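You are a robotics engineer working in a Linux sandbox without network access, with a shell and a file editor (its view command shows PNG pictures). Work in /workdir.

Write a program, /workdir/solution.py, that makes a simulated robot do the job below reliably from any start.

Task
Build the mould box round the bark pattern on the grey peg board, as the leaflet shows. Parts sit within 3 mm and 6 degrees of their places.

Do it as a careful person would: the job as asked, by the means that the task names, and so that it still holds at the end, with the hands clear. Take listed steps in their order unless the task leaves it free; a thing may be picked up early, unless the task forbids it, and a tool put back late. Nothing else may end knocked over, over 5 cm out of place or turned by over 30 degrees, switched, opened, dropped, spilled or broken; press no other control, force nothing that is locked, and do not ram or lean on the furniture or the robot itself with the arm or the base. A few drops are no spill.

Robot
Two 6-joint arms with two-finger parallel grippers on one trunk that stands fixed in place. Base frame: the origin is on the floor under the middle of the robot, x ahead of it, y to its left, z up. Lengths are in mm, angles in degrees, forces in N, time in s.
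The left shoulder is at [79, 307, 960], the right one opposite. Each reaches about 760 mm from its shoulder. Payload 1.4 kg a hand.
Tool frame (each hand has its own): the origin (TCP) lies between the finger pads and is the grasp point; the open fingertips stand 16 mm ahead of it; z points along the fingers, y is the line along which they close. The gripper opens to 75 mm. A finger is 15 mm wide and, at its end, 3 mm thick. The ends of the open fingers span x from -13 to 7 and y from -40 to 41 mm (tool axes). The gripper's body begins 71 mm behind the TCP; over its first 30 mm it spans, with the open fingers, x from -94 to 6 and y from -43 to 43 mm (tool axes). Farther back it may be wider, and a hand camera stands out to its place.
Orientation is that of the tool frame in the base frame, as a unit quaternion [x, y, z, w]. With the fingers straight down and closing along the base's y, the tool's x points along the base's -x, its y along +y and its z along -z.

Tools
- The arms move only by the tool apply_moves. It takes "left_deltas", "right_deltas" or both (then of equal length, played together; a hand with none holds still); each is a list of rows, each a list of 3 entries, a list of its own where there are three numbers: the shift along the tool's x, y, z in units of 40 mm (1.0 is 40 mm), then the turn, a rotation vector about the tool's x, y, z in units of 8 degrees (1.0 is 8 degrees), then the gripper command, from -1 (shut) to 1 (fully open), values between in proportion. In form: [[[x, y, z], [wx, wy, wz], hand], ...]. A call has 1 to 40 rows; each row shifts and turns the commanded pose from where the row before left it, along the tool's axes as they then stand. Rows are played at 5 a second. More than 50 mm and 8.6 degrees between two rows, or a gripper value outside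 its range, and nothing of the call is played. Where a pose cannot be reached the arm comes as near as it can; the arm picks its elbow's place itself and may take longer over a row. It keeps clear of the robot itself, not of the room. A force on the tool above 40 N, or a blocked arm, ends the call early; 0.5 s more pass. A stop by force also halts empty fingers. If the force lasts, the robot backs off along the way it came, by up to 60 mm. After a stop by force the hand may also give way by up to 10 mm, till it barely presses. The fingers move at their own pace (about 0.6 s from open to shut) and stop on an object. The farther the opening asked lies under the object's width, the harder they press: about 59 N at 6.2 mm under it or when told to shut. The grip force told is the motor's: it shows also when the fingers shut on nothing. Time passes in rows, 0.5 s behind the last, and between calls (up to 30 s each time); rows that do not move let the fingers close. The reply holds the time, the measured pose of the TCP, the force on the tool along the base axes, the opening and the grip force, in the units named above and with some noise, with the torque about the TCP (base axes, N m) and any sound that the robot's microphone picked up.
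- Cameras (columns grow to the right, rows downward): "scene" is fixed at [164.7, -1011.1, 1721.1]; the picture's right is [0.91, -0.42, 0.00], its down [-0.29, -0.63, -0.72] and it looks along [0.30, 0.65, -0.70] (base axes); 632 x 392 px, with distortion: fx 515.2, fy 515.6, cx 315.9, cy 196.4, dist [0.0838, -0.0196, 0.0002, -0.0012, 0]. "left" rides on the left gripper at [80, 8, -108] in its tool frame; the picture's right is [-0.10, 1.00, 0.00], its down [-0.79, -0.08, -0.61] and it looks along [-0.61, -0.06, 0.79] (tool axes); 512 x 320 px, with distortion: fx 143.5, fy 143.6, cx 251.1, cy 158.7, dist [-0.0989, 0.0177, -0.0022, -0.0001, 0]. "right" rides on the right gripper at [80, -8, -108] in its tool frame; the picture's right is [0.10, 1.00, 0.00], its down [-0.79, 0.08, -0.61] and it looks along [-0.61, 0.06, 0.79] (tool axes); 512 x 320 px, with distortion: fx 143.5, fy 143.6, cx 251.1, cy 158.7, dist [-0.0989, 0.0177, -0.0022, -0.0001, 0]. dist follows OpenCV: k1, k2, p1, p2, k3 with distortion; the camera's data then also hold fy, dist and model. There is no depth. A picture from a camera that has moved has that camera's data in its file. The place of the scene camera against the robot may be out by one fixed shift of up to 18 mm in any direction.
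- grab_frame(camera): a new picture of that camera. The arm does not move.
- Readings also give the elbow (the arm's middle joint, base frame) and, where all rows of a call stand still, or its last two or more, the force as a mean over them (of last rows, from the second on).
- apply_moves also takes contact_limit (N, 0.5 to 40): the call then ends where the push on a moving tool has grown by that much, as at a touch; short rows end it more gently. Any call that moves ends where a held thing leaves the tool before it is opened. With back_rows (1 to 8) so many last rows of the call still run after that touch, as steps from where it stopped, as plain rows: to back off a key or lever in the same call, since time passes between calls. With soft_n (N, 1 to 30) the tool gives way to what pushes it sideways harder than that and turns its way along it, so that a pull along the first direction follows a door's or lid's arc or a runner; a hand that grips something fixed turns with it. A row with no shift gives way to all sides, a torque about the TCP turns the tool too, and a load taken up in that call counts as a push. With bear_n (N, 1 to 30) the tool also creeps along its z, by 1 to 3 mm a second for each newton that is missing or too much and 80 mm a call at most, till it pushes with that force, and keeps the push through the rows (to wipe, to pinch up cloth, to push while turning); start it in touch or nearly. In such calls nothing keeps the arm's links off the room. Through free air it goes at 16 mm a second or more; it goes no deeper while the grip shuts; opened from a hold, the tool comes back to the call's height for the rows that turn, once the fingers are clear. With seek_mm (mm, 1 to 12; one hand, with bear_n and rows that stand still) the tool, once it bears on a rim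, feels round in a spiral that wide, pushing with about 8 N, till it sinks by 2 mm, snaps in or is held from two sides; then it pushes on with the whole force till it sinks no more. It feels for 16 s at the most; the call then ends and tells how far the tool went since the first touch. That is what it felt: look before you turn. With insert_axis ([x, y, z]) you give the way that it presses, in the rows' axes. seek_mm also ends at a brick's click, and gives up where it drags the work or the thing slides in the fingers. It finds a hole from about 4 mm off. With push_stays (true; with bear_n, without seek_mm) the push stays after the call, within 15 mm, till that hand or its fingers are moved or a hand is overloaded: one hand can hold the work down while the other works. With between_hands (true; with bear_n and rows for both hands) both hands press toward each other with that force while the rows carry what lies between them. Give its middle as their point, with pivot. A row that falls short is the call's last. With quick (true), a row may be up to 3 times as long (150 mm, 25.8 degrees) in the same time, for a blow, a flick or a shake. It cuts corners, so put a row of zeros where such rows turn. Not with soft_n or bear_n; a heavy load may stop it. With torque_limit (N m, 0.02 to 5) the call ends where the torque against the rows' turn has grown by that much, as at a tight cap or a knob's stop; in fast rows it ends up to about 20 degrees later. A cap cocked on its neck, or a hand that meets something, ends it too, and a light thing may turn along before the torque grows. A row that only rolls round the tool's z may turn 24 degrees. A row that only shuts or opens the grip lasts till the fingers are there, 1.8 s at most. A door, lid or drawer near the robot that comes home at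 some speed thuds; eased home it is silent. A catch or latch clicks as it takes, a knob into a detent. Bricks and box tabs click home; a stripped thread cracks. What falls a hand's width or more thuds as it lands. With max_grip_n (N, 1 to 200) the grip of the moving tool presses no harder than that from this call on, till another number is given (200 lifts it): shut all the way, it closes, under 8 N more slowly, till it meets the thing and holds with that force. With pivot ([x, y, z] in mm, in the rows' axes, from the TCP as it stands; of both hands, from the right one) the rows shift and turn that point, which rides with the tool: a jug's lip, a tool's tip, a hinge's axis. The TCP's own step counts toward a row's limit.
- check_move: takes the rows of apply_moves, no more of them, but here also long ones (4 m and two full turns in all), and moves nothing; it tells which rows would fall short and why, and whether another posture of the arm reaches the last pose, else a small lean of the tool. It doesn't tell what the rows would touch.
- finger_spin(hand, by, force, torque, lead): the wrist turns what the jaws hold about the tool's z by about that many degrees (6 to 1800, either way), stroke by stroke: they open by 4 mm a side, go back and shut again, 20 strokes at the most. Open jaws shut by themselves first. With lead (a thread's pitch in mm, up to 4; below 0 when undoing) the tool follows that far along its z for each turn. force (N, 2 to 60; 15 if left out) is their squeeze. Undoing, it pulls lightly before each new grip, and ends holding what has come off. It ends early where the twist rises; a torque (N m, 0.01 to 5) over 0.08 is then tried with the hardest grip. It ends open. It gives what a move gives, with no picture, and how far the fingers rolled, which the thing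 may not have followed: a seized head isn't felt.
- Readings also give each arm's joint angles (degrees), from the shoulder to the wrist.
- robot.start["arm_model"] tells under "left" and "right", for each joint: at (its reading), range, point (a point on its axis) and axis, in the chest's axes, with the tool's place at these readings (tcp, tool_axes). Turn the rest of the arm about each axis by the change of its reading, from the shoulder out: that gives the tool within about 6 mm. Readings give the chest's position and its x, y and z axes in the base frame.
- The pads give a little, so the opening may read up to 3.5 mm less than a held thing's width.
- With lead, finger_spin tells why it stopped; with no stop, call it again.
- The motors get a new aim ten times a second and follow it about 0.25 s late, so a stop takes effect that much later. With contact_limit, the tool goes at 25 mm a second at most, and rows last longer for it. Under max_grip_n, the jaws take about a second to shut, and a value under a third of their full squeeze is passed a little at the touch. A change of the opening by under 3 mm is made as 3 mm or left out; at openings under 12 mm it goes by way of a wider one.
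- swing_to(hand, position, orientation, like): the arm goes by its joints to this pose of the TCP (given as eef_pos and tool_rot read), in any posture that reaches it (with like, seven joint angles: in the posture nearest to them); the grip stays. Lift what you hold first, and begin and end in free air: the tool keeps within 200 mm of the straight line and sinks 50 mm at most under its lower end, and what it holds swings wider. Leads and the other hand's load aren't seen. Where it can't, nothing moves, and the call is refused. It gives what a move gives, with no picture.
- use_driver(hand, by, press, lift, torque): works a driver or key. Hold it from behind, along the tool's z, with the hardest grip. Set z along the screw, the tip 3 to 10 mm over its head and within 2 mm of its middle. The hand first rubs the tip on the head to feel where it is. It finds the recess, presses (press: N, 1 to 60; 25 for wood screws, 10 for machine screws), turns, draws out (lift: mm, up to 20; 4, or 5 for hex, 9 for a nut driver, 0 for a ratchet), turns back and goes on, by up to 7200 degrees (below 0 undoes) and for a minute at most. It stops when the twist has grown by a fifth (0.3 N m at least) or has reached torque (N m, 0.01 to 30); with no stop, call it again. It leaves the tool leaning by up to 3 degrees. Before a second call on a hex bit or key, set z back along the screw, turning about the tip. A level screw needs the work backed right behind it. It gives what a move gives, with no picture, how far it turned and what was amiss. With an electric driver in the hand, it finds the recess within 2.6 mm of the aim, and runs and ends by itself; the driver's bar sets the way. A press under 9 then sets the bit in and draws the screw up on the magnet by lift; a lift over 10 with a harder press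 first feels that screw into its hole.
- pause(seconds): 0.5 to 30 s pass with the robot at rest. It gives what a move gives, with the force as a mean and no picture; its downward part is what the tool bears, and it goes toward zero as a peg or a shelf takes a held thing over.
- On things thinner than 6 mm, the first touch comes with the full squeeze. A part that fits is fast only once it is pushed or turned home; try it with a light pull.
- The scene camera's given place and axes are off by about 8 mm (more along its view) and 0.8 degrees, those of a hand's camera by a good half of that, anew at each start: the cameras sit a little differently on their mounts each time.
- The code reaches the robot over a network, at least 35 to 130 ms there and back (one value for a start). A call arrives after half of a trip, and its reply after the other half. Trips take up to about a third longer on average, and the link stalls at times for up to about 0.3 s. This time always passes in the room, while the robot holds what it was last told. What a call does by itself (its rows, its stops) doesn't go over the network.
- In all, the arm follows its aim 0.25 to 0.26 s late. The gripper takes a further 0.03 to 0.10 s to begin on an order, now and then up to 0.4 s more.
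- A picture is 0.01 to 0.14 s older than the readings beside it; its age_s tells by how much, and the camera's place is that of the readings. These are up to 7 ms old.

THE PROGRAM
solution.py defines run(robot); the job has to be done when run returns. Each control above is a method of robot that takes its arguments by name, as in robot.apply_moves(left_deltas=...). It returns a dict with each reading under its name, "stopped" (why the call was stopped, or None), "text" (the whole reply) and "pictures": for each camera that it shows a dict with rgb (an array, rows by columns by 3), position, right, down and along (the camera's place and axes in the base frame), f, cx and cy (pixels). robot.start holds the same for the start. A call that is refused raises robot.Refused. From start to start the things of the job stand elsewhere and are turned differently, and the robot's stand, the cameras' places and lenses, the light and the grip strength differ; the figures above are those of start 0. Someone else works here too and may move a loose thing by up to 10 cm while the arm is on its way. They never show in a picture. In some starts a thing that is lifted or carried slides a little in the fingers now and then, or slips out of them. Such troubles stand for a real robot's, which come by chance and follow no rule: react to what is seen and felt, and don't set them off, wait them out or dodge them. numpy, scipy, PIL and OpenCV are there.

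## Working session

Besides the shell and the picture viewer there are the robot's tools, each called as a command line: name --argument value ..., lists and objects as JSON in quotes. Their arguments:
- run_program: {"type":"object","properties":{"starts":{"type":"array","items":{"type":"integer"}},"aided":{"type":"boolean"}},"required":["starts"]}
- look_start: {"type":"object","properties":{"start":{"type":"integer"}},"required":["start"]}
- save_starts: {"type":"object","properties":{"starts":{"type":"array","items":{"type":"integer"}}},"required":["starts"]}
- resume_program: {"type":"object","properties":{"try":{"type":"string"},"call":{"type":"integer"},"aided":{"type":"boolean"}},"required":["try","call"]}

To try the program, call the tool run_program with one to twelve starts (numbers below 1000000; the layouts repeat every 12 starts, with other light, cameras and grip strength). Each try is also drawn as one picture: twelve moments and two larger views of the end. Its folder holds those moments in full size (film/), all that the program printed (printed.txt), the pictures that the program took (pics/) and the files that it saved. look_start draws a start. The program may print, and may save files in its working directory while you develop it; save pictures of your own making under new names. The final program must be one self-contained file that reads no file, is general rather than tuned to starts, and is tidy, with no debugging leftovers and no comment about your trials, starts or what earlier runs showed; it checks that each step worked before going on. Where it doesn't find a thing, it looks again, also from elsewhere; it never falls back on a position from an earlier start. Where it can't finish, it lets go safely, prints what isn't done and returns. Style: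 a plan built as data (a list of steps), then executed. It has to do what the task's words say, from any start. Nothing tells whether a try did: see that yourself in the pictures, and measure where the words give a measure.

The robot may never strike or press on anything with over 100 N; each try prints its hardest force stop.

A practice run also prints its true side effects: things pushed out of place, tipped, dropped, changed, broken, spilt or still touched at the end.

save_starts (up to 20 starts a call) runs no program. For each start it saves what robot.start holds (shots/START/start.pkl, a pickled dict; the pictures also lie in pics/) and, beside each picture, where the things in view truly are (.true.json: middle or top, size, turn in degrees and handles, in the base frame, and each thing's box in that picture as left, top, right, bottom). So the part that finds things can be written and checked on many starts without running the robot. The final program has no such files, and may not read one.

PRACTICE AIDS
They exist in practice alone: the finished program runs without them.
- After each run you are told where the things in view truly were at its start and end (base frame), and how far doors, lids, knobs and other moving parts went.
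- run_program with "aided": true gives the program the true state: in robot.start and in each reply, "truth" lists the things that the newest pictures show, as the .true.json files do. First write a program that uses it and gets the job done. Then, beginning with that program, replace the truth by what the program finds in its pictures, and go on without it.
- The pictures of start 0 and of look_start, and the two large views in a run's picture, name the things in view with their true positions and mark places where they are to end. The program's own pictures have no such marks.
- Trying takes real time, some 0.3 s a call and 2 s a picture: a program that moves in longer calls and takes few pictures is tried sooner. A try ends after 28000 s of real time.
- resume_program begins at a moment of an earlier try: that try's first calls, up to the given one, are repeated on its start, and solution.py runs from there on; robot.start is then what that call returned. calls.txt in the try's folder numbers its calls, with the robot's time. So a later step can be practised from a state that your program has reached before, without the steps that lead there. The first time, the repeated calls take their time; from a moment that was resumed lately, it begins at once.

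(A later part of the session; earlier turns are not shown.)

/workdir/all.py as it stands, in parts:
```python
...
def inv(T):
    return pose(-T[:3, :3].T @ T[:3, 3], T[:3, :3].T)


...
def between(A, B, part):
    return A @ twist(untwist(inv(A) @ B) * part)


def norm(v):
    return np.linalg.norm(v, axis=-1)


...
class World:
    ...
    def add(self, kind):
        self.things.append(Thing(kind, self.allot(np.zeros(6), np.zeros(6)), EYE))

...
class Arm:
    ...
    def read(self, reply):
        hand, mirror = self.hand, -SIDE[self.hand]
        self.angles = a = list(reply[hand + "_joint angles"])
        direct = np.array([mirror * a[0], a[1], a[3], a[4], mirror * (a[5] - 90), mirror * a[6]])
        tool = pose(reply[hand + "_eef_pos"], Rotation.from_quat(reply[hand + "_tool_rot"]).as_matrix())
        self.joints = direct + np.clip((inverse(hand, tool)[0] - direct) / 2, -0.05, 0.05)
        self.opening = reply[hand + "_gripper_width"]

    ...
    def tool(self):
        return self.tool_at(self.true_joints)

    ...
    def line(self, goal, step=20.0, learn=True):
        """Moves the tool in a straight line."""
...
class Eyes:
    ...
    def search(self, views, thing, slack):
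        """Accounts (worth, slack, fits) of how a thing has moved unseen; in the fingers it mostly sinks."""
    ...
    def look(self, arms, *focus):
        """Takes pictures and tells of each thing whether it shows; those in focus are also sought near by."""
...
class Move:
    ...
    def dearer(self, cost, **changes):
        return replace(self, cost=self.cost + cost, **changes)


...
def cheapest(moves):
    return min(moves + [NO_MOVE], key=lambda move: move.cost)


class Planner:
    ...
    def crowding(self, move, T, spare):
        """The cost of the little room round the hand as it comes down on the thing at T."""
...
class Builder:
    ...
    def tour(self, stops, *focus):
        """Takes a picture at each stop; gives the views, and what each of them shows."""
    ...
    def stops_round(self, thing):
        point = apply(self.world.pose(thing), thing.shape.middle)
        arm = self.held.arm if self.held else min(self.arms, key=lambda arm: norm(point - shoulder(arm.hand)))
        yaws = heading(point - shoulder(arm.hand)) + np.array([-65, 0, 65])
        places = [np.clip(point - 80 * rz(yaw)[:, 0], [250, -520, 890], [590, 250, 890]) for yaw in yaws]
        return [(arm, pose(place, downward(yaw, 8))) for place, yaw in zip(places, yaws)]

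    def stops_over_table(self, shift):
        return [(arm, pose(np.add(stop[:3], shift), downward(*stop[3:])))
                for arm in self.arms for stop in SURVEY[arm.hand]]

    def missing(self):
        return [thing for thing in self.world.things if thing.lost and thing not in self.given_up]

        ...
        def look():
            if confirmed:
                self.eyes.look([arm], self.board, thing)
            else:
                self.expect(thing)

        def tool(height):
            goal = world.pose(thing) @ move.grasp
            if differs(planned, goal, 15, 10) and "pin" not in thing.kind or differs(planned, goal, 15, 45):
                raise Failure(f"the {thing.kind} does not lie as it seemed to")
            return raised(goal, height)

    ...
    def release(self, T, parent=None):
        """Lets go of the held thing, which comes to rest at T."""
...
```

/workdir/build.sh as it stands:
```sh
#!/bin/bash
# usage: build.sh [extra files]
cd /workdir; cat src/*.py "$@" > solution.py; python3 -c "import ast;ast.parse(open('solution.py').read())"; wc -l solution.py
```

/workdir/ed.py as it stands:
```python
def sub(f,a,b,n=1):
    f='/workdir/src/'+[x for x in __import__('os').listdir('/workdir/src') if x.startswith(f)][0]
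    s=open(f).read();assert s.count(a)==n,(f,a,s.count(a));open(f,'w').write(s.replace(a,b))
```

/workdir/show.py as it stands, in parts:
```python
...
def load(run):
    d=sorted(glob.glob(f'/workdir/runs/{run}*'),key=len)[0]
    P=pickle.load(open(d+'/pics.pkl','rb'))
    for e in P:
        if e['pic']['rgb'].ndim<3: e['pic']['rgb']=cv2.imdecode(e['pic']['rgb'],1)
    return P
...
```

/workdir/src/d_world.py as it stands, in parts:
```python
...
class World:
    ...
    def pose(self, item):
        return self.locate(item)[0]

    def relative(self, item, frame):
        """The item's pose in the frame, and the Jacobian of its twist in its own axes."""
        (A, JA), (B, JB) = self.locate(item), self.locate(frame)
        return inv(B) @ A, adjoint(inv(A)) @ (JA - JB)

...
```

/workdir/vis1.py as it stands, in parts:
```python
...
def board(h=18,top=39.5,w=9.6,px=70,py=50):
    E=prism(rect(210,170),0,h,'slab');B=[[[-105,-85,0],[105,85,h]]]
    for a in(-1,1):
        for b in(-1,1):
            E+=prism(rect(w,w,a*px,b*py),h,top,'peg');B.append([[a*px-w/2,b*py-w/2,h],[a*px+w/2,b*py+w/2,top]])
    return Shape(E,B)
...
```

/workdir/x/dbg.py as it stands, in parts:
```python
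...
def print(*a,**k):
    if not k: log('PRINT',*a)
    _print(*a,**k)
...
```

```bash
cd /workdir; cat src/c_vision.py | sed -n 1,130p; grep -n "def hand_boxes" -A14 src/*.py; grep -n "def blockers" -A14 src/*.py
```

```text
# --------------------------------------------------------------------------- vision


def sample(image, uv):
    uv = uv.astype(np.float32)
    return cv2.remap(image, uv[..., 0], uv[..., 1], cv2.INTER_CUBIC, borderMode=cv2.BORDER_REPLICATE)


def blur(image, sigma):
    return cv2.GaussianBlur(image, (0, 0), sigma)


class View:
    """One picture of a hand's camera, with its colours measured against the table's."""

    def __init__(self, picture, arm):
        self.lens = {key: picture[key] for key in ("f", "fy", "cx", "cy", "dist")}
        self.rgb = np.asarray(picture["rgb"])
        self.arm, self.joints, self.lag, self.opening = arm, arm.joints, arm.lag, arm.opening
        self.free, self.free_between, self.colour, self.hands, self.tensors = None, None, None, [], {}

    def project(self, points):
        lens = self.lens
        k1, k2, p1, p2, k3 = lens["dist"]
        depth = np.maximum(points[..., 2], 1.0)
        x, y = np.clip(points[..., 0] / depth, -6, 6), np.clip(points[..., 1] / depth, -6, 6)
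        r = x * x + y * y
        scale = 1 + r * (k1 + r * (k2 + r * k3))
        return np.stack([lens["f"] * (x * scale + 2 * p1 * x * y + p2 * (r + 2 * x * x)) + lens["cx"],
                         lens["fy"] * (y * scale + p1 * (r + 2 * y * y) + 2 * p2 * x * y) + lens["cy"]], -1)

    def shows(self, points, mask=None):
        """Pixels of points in the camera's frame, and which of them the hand leaves free."""
        uv = self.project(points)
        mask = self.free if mask is None else mask
        pixel = np.clip(np.rint(uv), 0, [mask.shape[1] - 1, mask.shape[0] - 1]).astype(int)
        return uv, mask[pixel[..., 1], pixel[..., 0]] & (points[..., 2] > 15)

    def mask_hand(self, mount):
        """Marks the pixels that the hand covers, and those of its near finger faces alone."""
        to_camera, half = inv(mount), self.opening / 2
        masks = np.zeros((2,) + self.rgb.shape[:2], np.uint8)
        body = [[7, -half - 24, -58], [7, half + 24, -58], [-10, half + 24, -150], [-10, -half - 24, -150]]
        for side, (inner, outer) in zip((-1, 1), finger_outlines(self.opening)):
            rim = [[7, side * half, -60], [7, side * half, 16]]
            for mask, outlines in zip(masks, ([np.r_[inner[::-1], outer], np.r_[rim, outer]], [np.r_[rim, outer]])):
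                for outline in outlines + [np.array(body)]:
                    dense = np.concatenate([np.linspace(a, b, 4) for a, b in zip(outline, np.roll(outline, -1, 0))])
                    cv2.fillPoly(mask, [np.rint(self.project(apply(to_camera, dense))).astype(np.int32)], 1)
        masks[:, :1] = masks[:, -1:] = masks[:, :, :1] = masks[:, :, -1:] = 1
        self.free, self.free_between = (cv2.dilate(m, np.ones((5, 5), np.uint8)) == 0 for m in masks)

    def balance(self, wood):
        """Channels: lightness, blueness and redness; the table reads about (1, 0, 0)."""
        r, g, b = np.moveaxis(self.rgb.astype(np.float32) / np.float32(wood), -1, 0)
        self.colour = np.dstack([(r + g + b) / 3, b - r, 1.5 * (r + 0.4 * b - 1.4 * g)])

    def edge_map(self, scale):
        """The colour gradient's structure tensor at a scale in pixels."""
        if scale not in self.tensors:
            smooth = blur(self.colour, scale)
            gain = np.hypot(scale, 1.0) * 2.5 / 8
            gx, gy = cv2.Sobel(smooth, -1, 1, 0) * gain, cv2.Sobel(smooth, -1, 0, 1) * gain
            self.tensors[scale] = np.dstack([(gx * gx).sum(-1), (gx * gy).sum(-1), (gy * gy).sum(-1)])
        return self.tensors[scale]


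def hidden(eye, points, boxes, grow):
    """Which points lie behind one of the boxes, seen from the eye."""
    rays = points - eye
    rays = np.where(abs(rays) < 1e-9, 1e-9, rays)
    a, b = (boxes[:, None, 0] - grow - eye) / rays, (boxes[:, None, 1] + grow - eye) / rays
    enter, leave = np.minimum(a, b).max(-1), np.maximum(a, b).min(-1)
    return ((enter < leave) & (enter < 1) & (leave > 0)).any(0)


@dataclass
class Sight:
    """A view, what may stand in its way (poses in its frame, with boxes), and the pixels that count."""
    view: View
    blockers: list
    mask: np.ndarray = None


@dataclass
class EdgePoints:
    edge: np.ndarray
    place: np.ndarray
    uv: np.ndarray
    normal: np.ndarray
    trust: np.ndarray

    def __len__(self):
        return len(self.edge)


def edge_points(sight, shape, T):
    """Points about 2 px apart on the edges that the view shows of a shape at T (camera frame)."""
    view, eye = sight.view, inv(T)[:3, 3]
    toward = unit(eye - (shape.start + shape.end) / 2)
    front, also = (toward * shape.face).sum(1) > 0, (toward * shape.other).sum(1) > 0
    edges = np.nonzero(np.choose(shape.kind, [front | also, front & also, front ^ also, front]))[0]
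    span = shape.end[edges] - shape.start[edges]
    middle = apply(T, shape.start[edges] + span / 2)
    pixels = np.clip(norm(view.project(middle + 0.01 * span @ T[:3, :3].T) - view.project(middle)) * 100, 0.01, 300)
    margin = np.where((shape.kind[edges] == DRAWN) | (norm(span) < 5), 0, 1.0)
    counts = np.rint(np.maximum(pixels - 2 * margin, 0) / 2 + 0.2).astype(int)
    owner = np.repeat(np.arange(len(edges)), counts)
    rank = np.arange(len(owner)) - np.repeat(np.cumsum(counts) - counts, counts)
    part = (margin[owner] + (rank + 0.5) / counts[owner] * (pixels - 2 * margin)[owner]) / pixels[owner]
    places = shape.start[edges][owner] + part[:, None] * span[owner]
    uv, seen = view.shows(apply(T, places), sight.mask)
    seen &= ~hidden(eye, places, shape.boxes, -0.3)
    for place, boxes in sight.blockers:
        relative = inv(place) @ T
        seen &= ~hidden(apply(relative, eye), apply(relative, places), boxes, 0.2)
    edge, places, uv = edges[owner][seen], places[seen], uv[seen]
    along = unit(view.project(apply(T, places + 0.1 * unit(span[owner][seen]))) - uv)
    return EdgePoints(edge, places, uv, np.c_[along[:, 1], -along[:, 0]], shape.trust[edge])


def pixel_jacobian(view, T, places):
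    """How the pixels of places move with a twist of the shape in its own frame."""
    uv = view.project(apply(T, places))
    return np.stack([(view.project(apply(T @ twist(e * 1e-3), places)) - uv) * 1e3 for e in np.eye(6)], -1)


def edge_scores(view, points, shifts, scale):
    """How well the points lie on edges of the picture, for each set of pixel shifts."""
    uv = (points.uv + shifts).astype(np.float32)
src/b_shapes.py:223:def hand_boxes(opening):
src/b_shapes.py-224-    """Boxes that stand for a hand in another camera's way."""
src/b_shapes.py-225-    fingers = [box(8 - front, 2 * thick + opening, z0, z1, (front + 8) / 2)
src/b_shapes.py-226-               for front, thick, z0, z1 in ((-14, 5, 5, 18), (-26, 8, -8, 5), (-44, 14, -28, -8), (-80, 25, -71, -28))]
src/b_shapes.py-227-    return np.array(fingers + [box(104, 100, -210, -71, -44), box(60, 60, -150, -90, 80)])
src/b_shapes.py-228-
src/b_shapes.py-229-
src/b_shapes.py-230-def fingers_shape(opening):
src/b_shapes.py-231-    """The outline of both fingers, in the tool's frame."""
src/b_shapes.py-232-    toward, edges = unit(np.array([1.0, 0, -1])), []
src/b_shapes.py-233-    for side, (inner, outer) in zip((-1, 1), finger_outlines(opening)):
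src/b_shapes.py-234-        for line, out in ((inner, -side), (outer[:-1], side)):
src/b_shapes.py-235-            edges += [(a, b, toward, np.array([0, out, 0]), DRAWN, 1) for a, b in zip(line, line[1:])]
src/b_shapes.py-236-        edges.append((inner[0], outer[0], toward, UP, DRAWN, 1))
src/b_shapes.py-237-    return Shape(edges, [box(1, 1, 900, 901)])
src/d_world.py:195:    def blockers(self, view, but):
src/d_world.py-196-        to_camera = inv(self.pose(view))
src/d_world.py-197-        return view.hands + [(to_camera @ self.pose(thing), thing.shape.boxes) for thing in self.things
src/d_world.py-198-                             if thing not in but and (thing.stands or thing.held)]
src/d_world.py-199-
src/d_world.py-200-    def absorb(self, item, view, fit, doubt=0.0):
src/d_world.py-201-        """Updates the state with a fit of the item, unless the fit is too surprising; doubt is a covariance."""
src/d_world.py-202-        soften = np.linalg.inv(np.eye(6) + fit.information @ (FIT_FLOOR + doubt))
src/d_world.py-203-        return self.update(item, view, fit.pose, soften @ fit.information, soften @ fit.gradient, 30)
src/d_world.py-204-
src/d_world.py-205-    def fasten(self, thing, seat, play):
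src/d_world.py-206-        """Notes that a thing sits in a seat of its parent, with this much play."""
src/d_world.py-207-        thing.seat = seat
src/d_world.py-208-        self.update(thing, thing.parent, seat, np.diag(1 / np.square(play)), np.zeros(6), np.inf)
src/d_world.py-209-
```

```bash
cd /workdir; python3 - <<'E'
import glob,re,collections
for d in sorted(glob.glob('runs/02[6-8]_*')):
    try: L=open(d+'/debug.txt').read().split('\n')
    except: continue
    seated=set();cnt=collections.defaultdict(list)
    for l in L:
        if 'SEATED' in l: seated.add(l.split()[3])
        if ' pic ' in l:
            for n,s in re.findall(r'\*(\w+):([-\d.,]+)',l):
                if n in seated: cnt[n].append((int(l.split()[3]),max(float(x) for x in s.split(',') if x!='-')))
    o={n:v for n,v in cnt.items() if len(v)>=3 and 'pattern' not in n}
    for n,v in o.items(): print(d[5:],n,len(v),' '.join('%d:%.2f'%x for x in v[:9]))
E
```

```text
026_start73 post10 3 55:0.15 122:0.30 123:0.27
026_start74 post10 5 96:0.24 101:0.31 162:0.34 163:0.35 164:0.32
026_start83 post9 3 75:0.33 112:0.59 130:0.45
027_start85 notchedW4 3 114:0.01 116:0.06 118:0.04
028_start98 post9 52 64:0.70 82:0.13 83:0.26 87:0.12 88:0.11 90:0.11 92:0.17 94:0.08 97:0.18
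028_start98 post10 3 82:0.18 83:0.15 223:0.31
028_start98 post11 8 82:0.12 141:0.36 153:0.32 159:0.36 196:0.31 210:0.35 211:0.23 243:0.30
028_start98 longW2 26 178:0.33 179:0.34 223:0.25 225:0.13 227:0.11 229:0.19 230:0.26 231:0.26 232:0.21
028_start98 vent14 12 194:0.77 221:0.18 223:0.35 232:0.19 234:0.22 247:0.15 253:0.25 254:0.15 255:0.22
028_start98 notchedW4 15 195:0.21 200:0.28 201:0.29 219:0.25 223:0.12 236:0.32 238:0.35 240:0.31 242:0.08
028_start98 sprue13 16 219:0.78 221:0.16 223:0.12 232:0.20 234:0.22 236:0.20 238:0.18 240:0.21 242:0.16
028_start98 bridge8 20 223:0.35 229:0.27 230:0.33 231:0.17 232:0.31 234:0.32 236:0.30 238:0.32 242:0.11
```

```bash
cd /workdir; export OMP_NUM_THREADS=1 OPENBLAS_NUM_THREADS=1; sed -n 1,60p src/d_world.py | grep -n "class Thing" -A32; python3 - <<'E'
import glob,re,pickle,numpy as np
rows=[]
for d in sorted(glob.glob('runs/02[6-8]_*')):
    try: P=pickle.load(open(d+'/pics.pkl','rb'));L=open(d+'/debug.txt').read().split('\n')
    except: continue
    for k,l in enumerate(L):
        m=re.search(r'pic (\d+) .* (\w+?)\d+:([\d.-]+),([\d.-]+)(/s\d+)?.*inhand.*err \[(.*?)\] tilt (\d+)/(\d+)',l)
        if m and 'settled' in L[k+1]:
            i=int(m.group(1));e=P[i+1];kind=P[i]['load']
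            sup=m.group(4)
            f=[f for f in e.get('fits',[]) if f[0]==kind and sup!='-' and abs(f[1]-float(sup))<0.006]
            err=np.array(m.group(6).split(),float)
            rows.append((kind,f[0][3] if f else 0,np.hypot(*err[:2]),abs(int(m.group(7))-int(m.group(8))),d[5:],i))
for kind in sorted({r[0] for r in rows}):
    R=[r for r in rows if r[0]==kind];n=np.array([r[1] for r in R]);e=np.array([r[2] for r in R]);t=np.array([r[3] for r in R])
    q=np.percentile(n,[0,10,25,50,75,100]);print(kind,len(R),q,[ '%.2f/%.1f'%(e[(n>=a)&(n<=b)].mean(),t[(n>=a)&(n<=b)].mean()) for a,b in zip(q,q[1:])])
print([r for r in rows if r[4]=='028_start102' and r[0]=='post'])
E
```

```text
25:class Thing:
26-    """A part or fixture; its pose is kept against its parent: a thing, an arm, or None for the table.
27-
28-    seat: the pose that it is known to sit in.  misses: the last views in a row that failed to show it.
29-    votes: the evidence for each of its twins; None until it is first found.
30-    """
31-    kind: str
32-    slot: slice
33-    local: np.ndarray = None
34-    parent: object = None
35-    seat: np.ndarray = None
36-    lost: bool = True
37-    misses: int = 0
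38-    votes: np.ndarray = None
39-
40-    @property
41-    def shape(self):
42-        return SHAPES[self.kind]
43-
44-    @property
45-    def held(self):
46-        return isinstance(self.parent, Arm)
47-
48-    def edge_on(self, view):
49-        """Whether the view's own hand holds it by its faces, so that the view cannot show it slide."""
50-        return self.parent is view.arm and "wall" in self.kind and view.opening < 20
51-
52-    @property
53-    def stands(self):
54-        return not self.lost and not self.held and (self.parent is None or self.parent.stands)
55-
56-
57-class World:
bridge 49 [ 71.  130.6 148.  176.  205.  262. ] ['0.58/0.2', '0.58/0.1', '0.65/0.4', '0.68/0.6', '0.61/0.6']
long wall 123 [  0.  100.4 139.5 158.  180.5 238. ] ['0.74/0.8', '0.71/0.9', '0.70/0.1', '0.91/0.3', '0.75/0.3']
notched wall 78 [ 94.   107.7  120.25 138.   151.5  203.  ] ['0.99/0.0', '0.66/0.3', '0.82/0.3', '0.64/0.4', '0.73/0.1']
pattern 42 [ 51.   70.   75.5 102.5 122.5 175. ] ['0.59/0.2', '0.38/0.6', '0.77/0.3', '0.50/0.6', '0.62/0.7']
post 194 [  0.   37.3  47.   61.5  87.  252. ] ['0.89/0.5', '0.77/0.4', '0.79/0.4', '0.98/0.3', '1.03/0.3']
sprue pin 27 [29.  45.8 53.  59.  67.  90. ] ['0.82/0.3', '0.78/0.2', '0.71/0.3', '0.75/0.2', '0.56/0.5']
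vent pin 24 [37.   41.3  43.75 49.   52.5  72.  ] ['0.46/0.0', '0.33/0.3', '0.70/0.1', '0.68/0.1', '0.49/0.0']
[('post', 56, np.float64(0.6403124237432849), 1, '028_start102', 43), ('post', 55, np.float64(1.140175425099138), 0, '028_start102', 54), ('post', 47, np.float64(2.6248809496813377), 4, '028_start102', 63), ('post', 36, np.float64(0.7615773105863908), 1, '028_start102', 79), ('post', 70, np.float64(1.044030650891055), 0, '028_start102', 93), ('post', 66, np.float64(0.9848857801796105), 1, '028_start102', 97)]
```

```bash
cd /workdir; cp -r src src_bak10; python3 - <<'E'
from ed import sub
sub('j','''        """Lowers the held part into a seat of the base; where it meets the rim, it looks and aims anew."""
''','''        """Lowers the held part into a seat of the base; where it meets the rim, it looks and aims anew.

        A part that binds well inside is let go, so that it rights itself; a pull would take the board along.
        """
''')
sub('j','''        def sinks_to(height, aside):
            arm.line(tool(height, aside), step=4, learn=False)
            return (inv(seat) @ world.relative(thing, base)[0])[2, 3] < max(height + 6, 3.5 if mouth < 30 else 8)
''','''        def in_seat():
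            return (inv(seat) @ world.relative(thing, base)[0])[:3, 3]

        def sinks_to(height, aside):
            arm.line(tool(height, aside), step=4, learn=False)
            return in_seat()[2] < max(height + 6, 3.5 if mouth < 30 else 8)

        def binds():
            seen = self.eyes.look(self.traffic.on_duty, thing, self.board)[thing]
            return seen and norm(in_seat()[:2]) < 4 and in_seat()[2] < min(mouth - 8, 0.6 * mouth)
''')
sub('j','''            if went_in:
                return self.release(world.pose(base) @ seat, base)
            self.eyes.look(self.traffic.on_duty, thing, self.board)
''','''            if went_in or binds():
                return self.release(world.pose(base) @ seat, base)
''')
sub('g','''                moves = [move.dearer(self.crowding(move, T, 0)) for move in moves if move.cost < best.cost]
                best = cheapest([best] + moves)
''','''                moves = [move.dearer(self.crowding(move, T, 0)) for move in moves if move.cost < best.cost]
                way = [between(now, T, done / shift) for done in range(15, shift, 15)]
                for move in sorted(moves, key=lambda move: move.cost):
                    if move.cost < best.cost and all(self.crowding(move, place, 0) < np.inf for place in way):
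                        best = move
''')
sub('j','''        known, views = [thing for thing in self.missing() if thing.votes is not None], []
        rounds = [[stop for thing in known for stop in self.stops_round(thing)],
                  self.stops_over_table((0, 0, 0)), self.stops_over_table((-35, 40, -25))]
        for stops in filter(len, rounds):
            views += self.tour(stops)[0]
''','''        views = []
        rounds = [[stop for thing in self.missing() if thing.known for stop in self.stops_round(thing)],
                  self.stops_over_table((0, 0, 0)), self.stops_over_table((-35, 40, -25))]
        for stops in filter(len, rounds):
            views += self.tour(stops, self.board)[0]
            self.board.lost |= self.board.misses > 0
''')
sub('j','''                hints = [self.world.pose(thing) for thing in known if thing.kind == kind and thing.lost]
''','''                hints = [self.world.pose(thing) for thing in self.missing() if thing.kind == kind and thing.known]
''')
sub('d','''    @property
    def held(self):
''','''    @property
    def known(self):
        return self.votes is not None

    @property
    def held(self):
''')
sub('f','''                thing.lost = thing.misses >= 3 and thing.seat is None and not thing.held
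''','''                if thing.misses >= 6 and thing.kind != "pattern":
                    thing.seat = None
                thing.lost = thing.misses >= 3 and thing.seat is None and not thing.held
''')
E
grep -n "def put" -A22 src/d_world.py; grep -n "def assembly" -A14 src/d_world.py; cat dr.py | head -40
```

```text
89:    def put(self, thing, T, spread, parent=None):
90-        """Starts a thing afresh at T; spread is six deviations in its own frame, or a covariance."""
91-        thing.parent, thing.local = parent, inv(self.locate(parent)[0]) @ T
92-        thing.seat, thing.lost, thing.misses = None, False, 0
93-        self.state[thing.slot] = self.cover[thing.slot] = self.cover[:, thing.slot] = 0
94-        self.loosen(thing, spread)
95-
96-    def loosen(self, thing, spread):
97-        spread = np.asarray(spread, float)
98-        self.cover[thing.slot, thing.slot] += spread if spread.ndim == 2 else np.diag(spread ** 2)
99-
100-    def riders(self, thing):
101-        """Everything that sits on a thing, or on something that does."""
102-        return [item for rider in self.things if rider.parent is thing for item in [rider] + self.riders(rider)]
103-
104-    def assembly(self, thing):
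105-        """A thing with all that is seated on it, and their joint shape."""
106-        group = [thing] + [rider for rider in self.riders(thing) if rider.seat is not None]
107-        if len(group) == 1:
108-            return group, thing.shape
109-        return group, joined([(item.shape, self.relative(item, thing)[0]) for item in group])
110-
111-    def of_kind(self, *kinds):
104:    def assembly(self, thing):
105-        """A thing with all that is seated on it, and their joint shape."""
106-        group = [thing] + [rider for rider in self.riders(thing) if rider.seat is not None]
107-        if len(group) == 1:
108-            return group, thing.shape
109-        return group, joined([(item.shape, self.relative(item, thing)[0]) for item in group])
110-
111-    def of_kind(self, *kinds):
112-        return [thing for thing in self.things if thing.kind in kinds]
113-
114-    @property
115-    def table(self):
116-        return TABLE_HEIGHT + self.state[self.table_slot][0]
117-
118-    def mount(self, hand):
"""planning after drops: dr.py seed.."""
from rl import *
BERTHS={2:(506,64,15),4:(586,45,24),6:(537,-47,-57)}
KINDS=['post','post','post','sprue pin','vent pin','notched wall','long wall','bridge']
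def case(seed):
    rng=np.random.default_rng(seed);L=seed%12;kind=KINDS[(seed//12+seed)%8];w=world_for('r%d'%L);B=w.of_kind('board')[0]
    if L in BERTHS: w.put(B,pose([*BERTHS[L][:2],740],rz(BERTHS[L][2])),[1]*6)
    for k,(bs,sts) in SEATS.items():
        base=w.of_kind(bs)[0];things=list(rng.permutation(w.of_kind(k)));sts=[sts[i] for i in rng.permutation(len(sts))]
        n=len(things)-(k==kind)
        for t,s in list(zip(things,sts))[:n]: w.put(t,w.pose(base)@s,[1]*6,base);t.seat=t.local
        if k==kind: t=things[-1];seat=w.pose(base)@sts[-1];break
    sh=t.shape;start=w.pose(t)[:2,3]
    sides=[s for s in LOOKS[kind].sides if sh.resting(s)[1][2]<=1.3*sh.resting(s)[1][:2].min()]
    for i in range(5000):
        T=pose([*start+rng.normal(size=2)*(45+i/30),740],rz(rng.uniform(0,360)))@sh.resting(sides[rng.integers(len(sides))])[0]
        P=apply(T,sh.skin)
        if P[:,0].min()>250 and P[:,1].max()<w.end and all(distance(P,w.pose(o),o.shape.bulk[None]).min()>2 for o in w.things if o is not t): break
    if 'pin' in kind: T=T@pose(turn=rz(heading(T[2,:3])))
    w.put(t,T,[1]*6);return L,w,t,seat,rng
def solve(seed):
    L,w,t,seat,rng=case(seed);T=w.pose(t);c=apply(T,t.shape.middle);arms=[PArm(w,h) for h in SIDE];out=[];t0=time.time()
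    pit=lambda tl:np.degrees(np.arctan2(-tl[2,0],-tl[2,2]));res='LOOP'
    for n in range(8):
        p=Planner(FakeEyes(w,arms,280));m=p.next_move([t],[seat]);pre=''
        if m is NO_MOVE: m=p.slide(t);pre='='
        if m is NO_MOVE: m=p.make_way([t],[seat]);pre='~'
        if m is NO_MOVE: res='FAIL takes %d'%len(p.takes(t));break
        out.append('%s%s%.0f>%.0f/%.0f'%(pre,m.arm.hand[0],pit(w.pose(m.thing)@m.grasp),pit(m.target@m.grasp),m.cost))
        if m.seats: res='ok';break
        s=4 if pre=='=' else 1.2;c2=pose([*apply(m.target,m.thing.shape.middle)[:2],0])
        w.put(m.thing,c2@twist(rng.normal(size=6)*[s,s,0,0,0,s])@inv(c2)@m.target,[1]*6)
    h=min(SIDE,key=lambda h:norm(c-shoulder(h)));ax=T[:3,2 if 'wall' not in t.kind and t.kind!='bridge' else 0]
    print(seed,'L%d'%L,t.kind,'(%.0f,%.0f) r%.0f ax%.0f'%(*c[:2],norm((c-shoulder(h))[:2]),wrapped(heading(ax)-heading(c-shoulder(h)),180)),res,' '.join(out),'%.0fs'%(time.time()-t0),flush=True)
if __name__=='__main__':
    for s in sys.argv[1:]: solve(int(s))
```

```bash
cd /workdir; export OMP_NUM_THREADS=1 OPENBLAS_NUM_THREADS=1; ./build.sh; (timeout 500 python3 dr.py 2 10 14 22 26 34 38 46 > /tmp/a.txt 2>&1 & timeout 500 python3 dr.py 4 6 16 18 28 30 40 42 > /tmp/b.txt 2>&1; wait); cat /tmp/a.txt /tmp/b.txt | cut -c1-200
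```

```text
2437 solution.py
2 L2 post (328,-134) r315 ax-39 ok r-25>65/10 16s
10 L10 post (293,-262) r236 ax24 FAIL takes 0  3s
14 L2 bridge (410,-261) r352 ax71 ok r-25>65/26 l-25>65/9 7s
22 L10 bridge (322,-429) r292 ax-86 FAIL takes 0  6s
26 L2 vent pin (567,-301) r507 ax3 ok =r15>15/8 r-1>-1/19 r-19>65/11 18s
34 L10 vent pin (525,-496) r505 ax72 ok r19>19/20 l-19>65/11 4s
38 L2 post (444,-231) r390 ax-70 ok r15>15/18 r-35>55/10 33s
46 L10 post (553,-289) r493 ax-8 ok r15>15/19 l-40>50/12 26s
4 L4 vent pin (439,-220) r388 ax-59 ok r-31>-31/34 r-19>65/11 3s
6 L6 long wall (665,172) r618 ax-64 FAIL takes 0  5s
16 L4 post (567,-249) r510 ax2 ok r15>15/34 r-30>60/27 l60>60/12 33s
18 L6 sprue pin (576,-191) r527 ax-3 ok =r25>25/3 =r25>25/3 r21>21/16 l-16>65/9 21s
28 L4 long wall (397,171) r361 ax-27 ok l30>-60/35 r-35>55/10 12s
30 L6 post (397,-24) r436 ax78 ok =r15>15/3 r-25>65/11 21s
40 L4 sprue pin (506,-191) r459 ax-72 ok r-16>65/10 2s
42 L6 notched wall (675,138) r636 ax41 FAIL takes 0  4s
```

```bash
cd /workdir; ./build.sh x/dbg.py; cat ev.sh
```

```text
2542 solution.py
#!/bin/bash
# events of a run
grep -n "PICK\|SLID\|SEATED\|PRINT\|ONWARD\|votes\|STRAIN\|REFUSED\|!!\|BERTH\|cands\|ADOPT\| truth " runs/$1*/debug.txt | awk -F'[[ ]' '$2>50 || /BERTH|PICK/' | cut -c1-${2:-175}
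```

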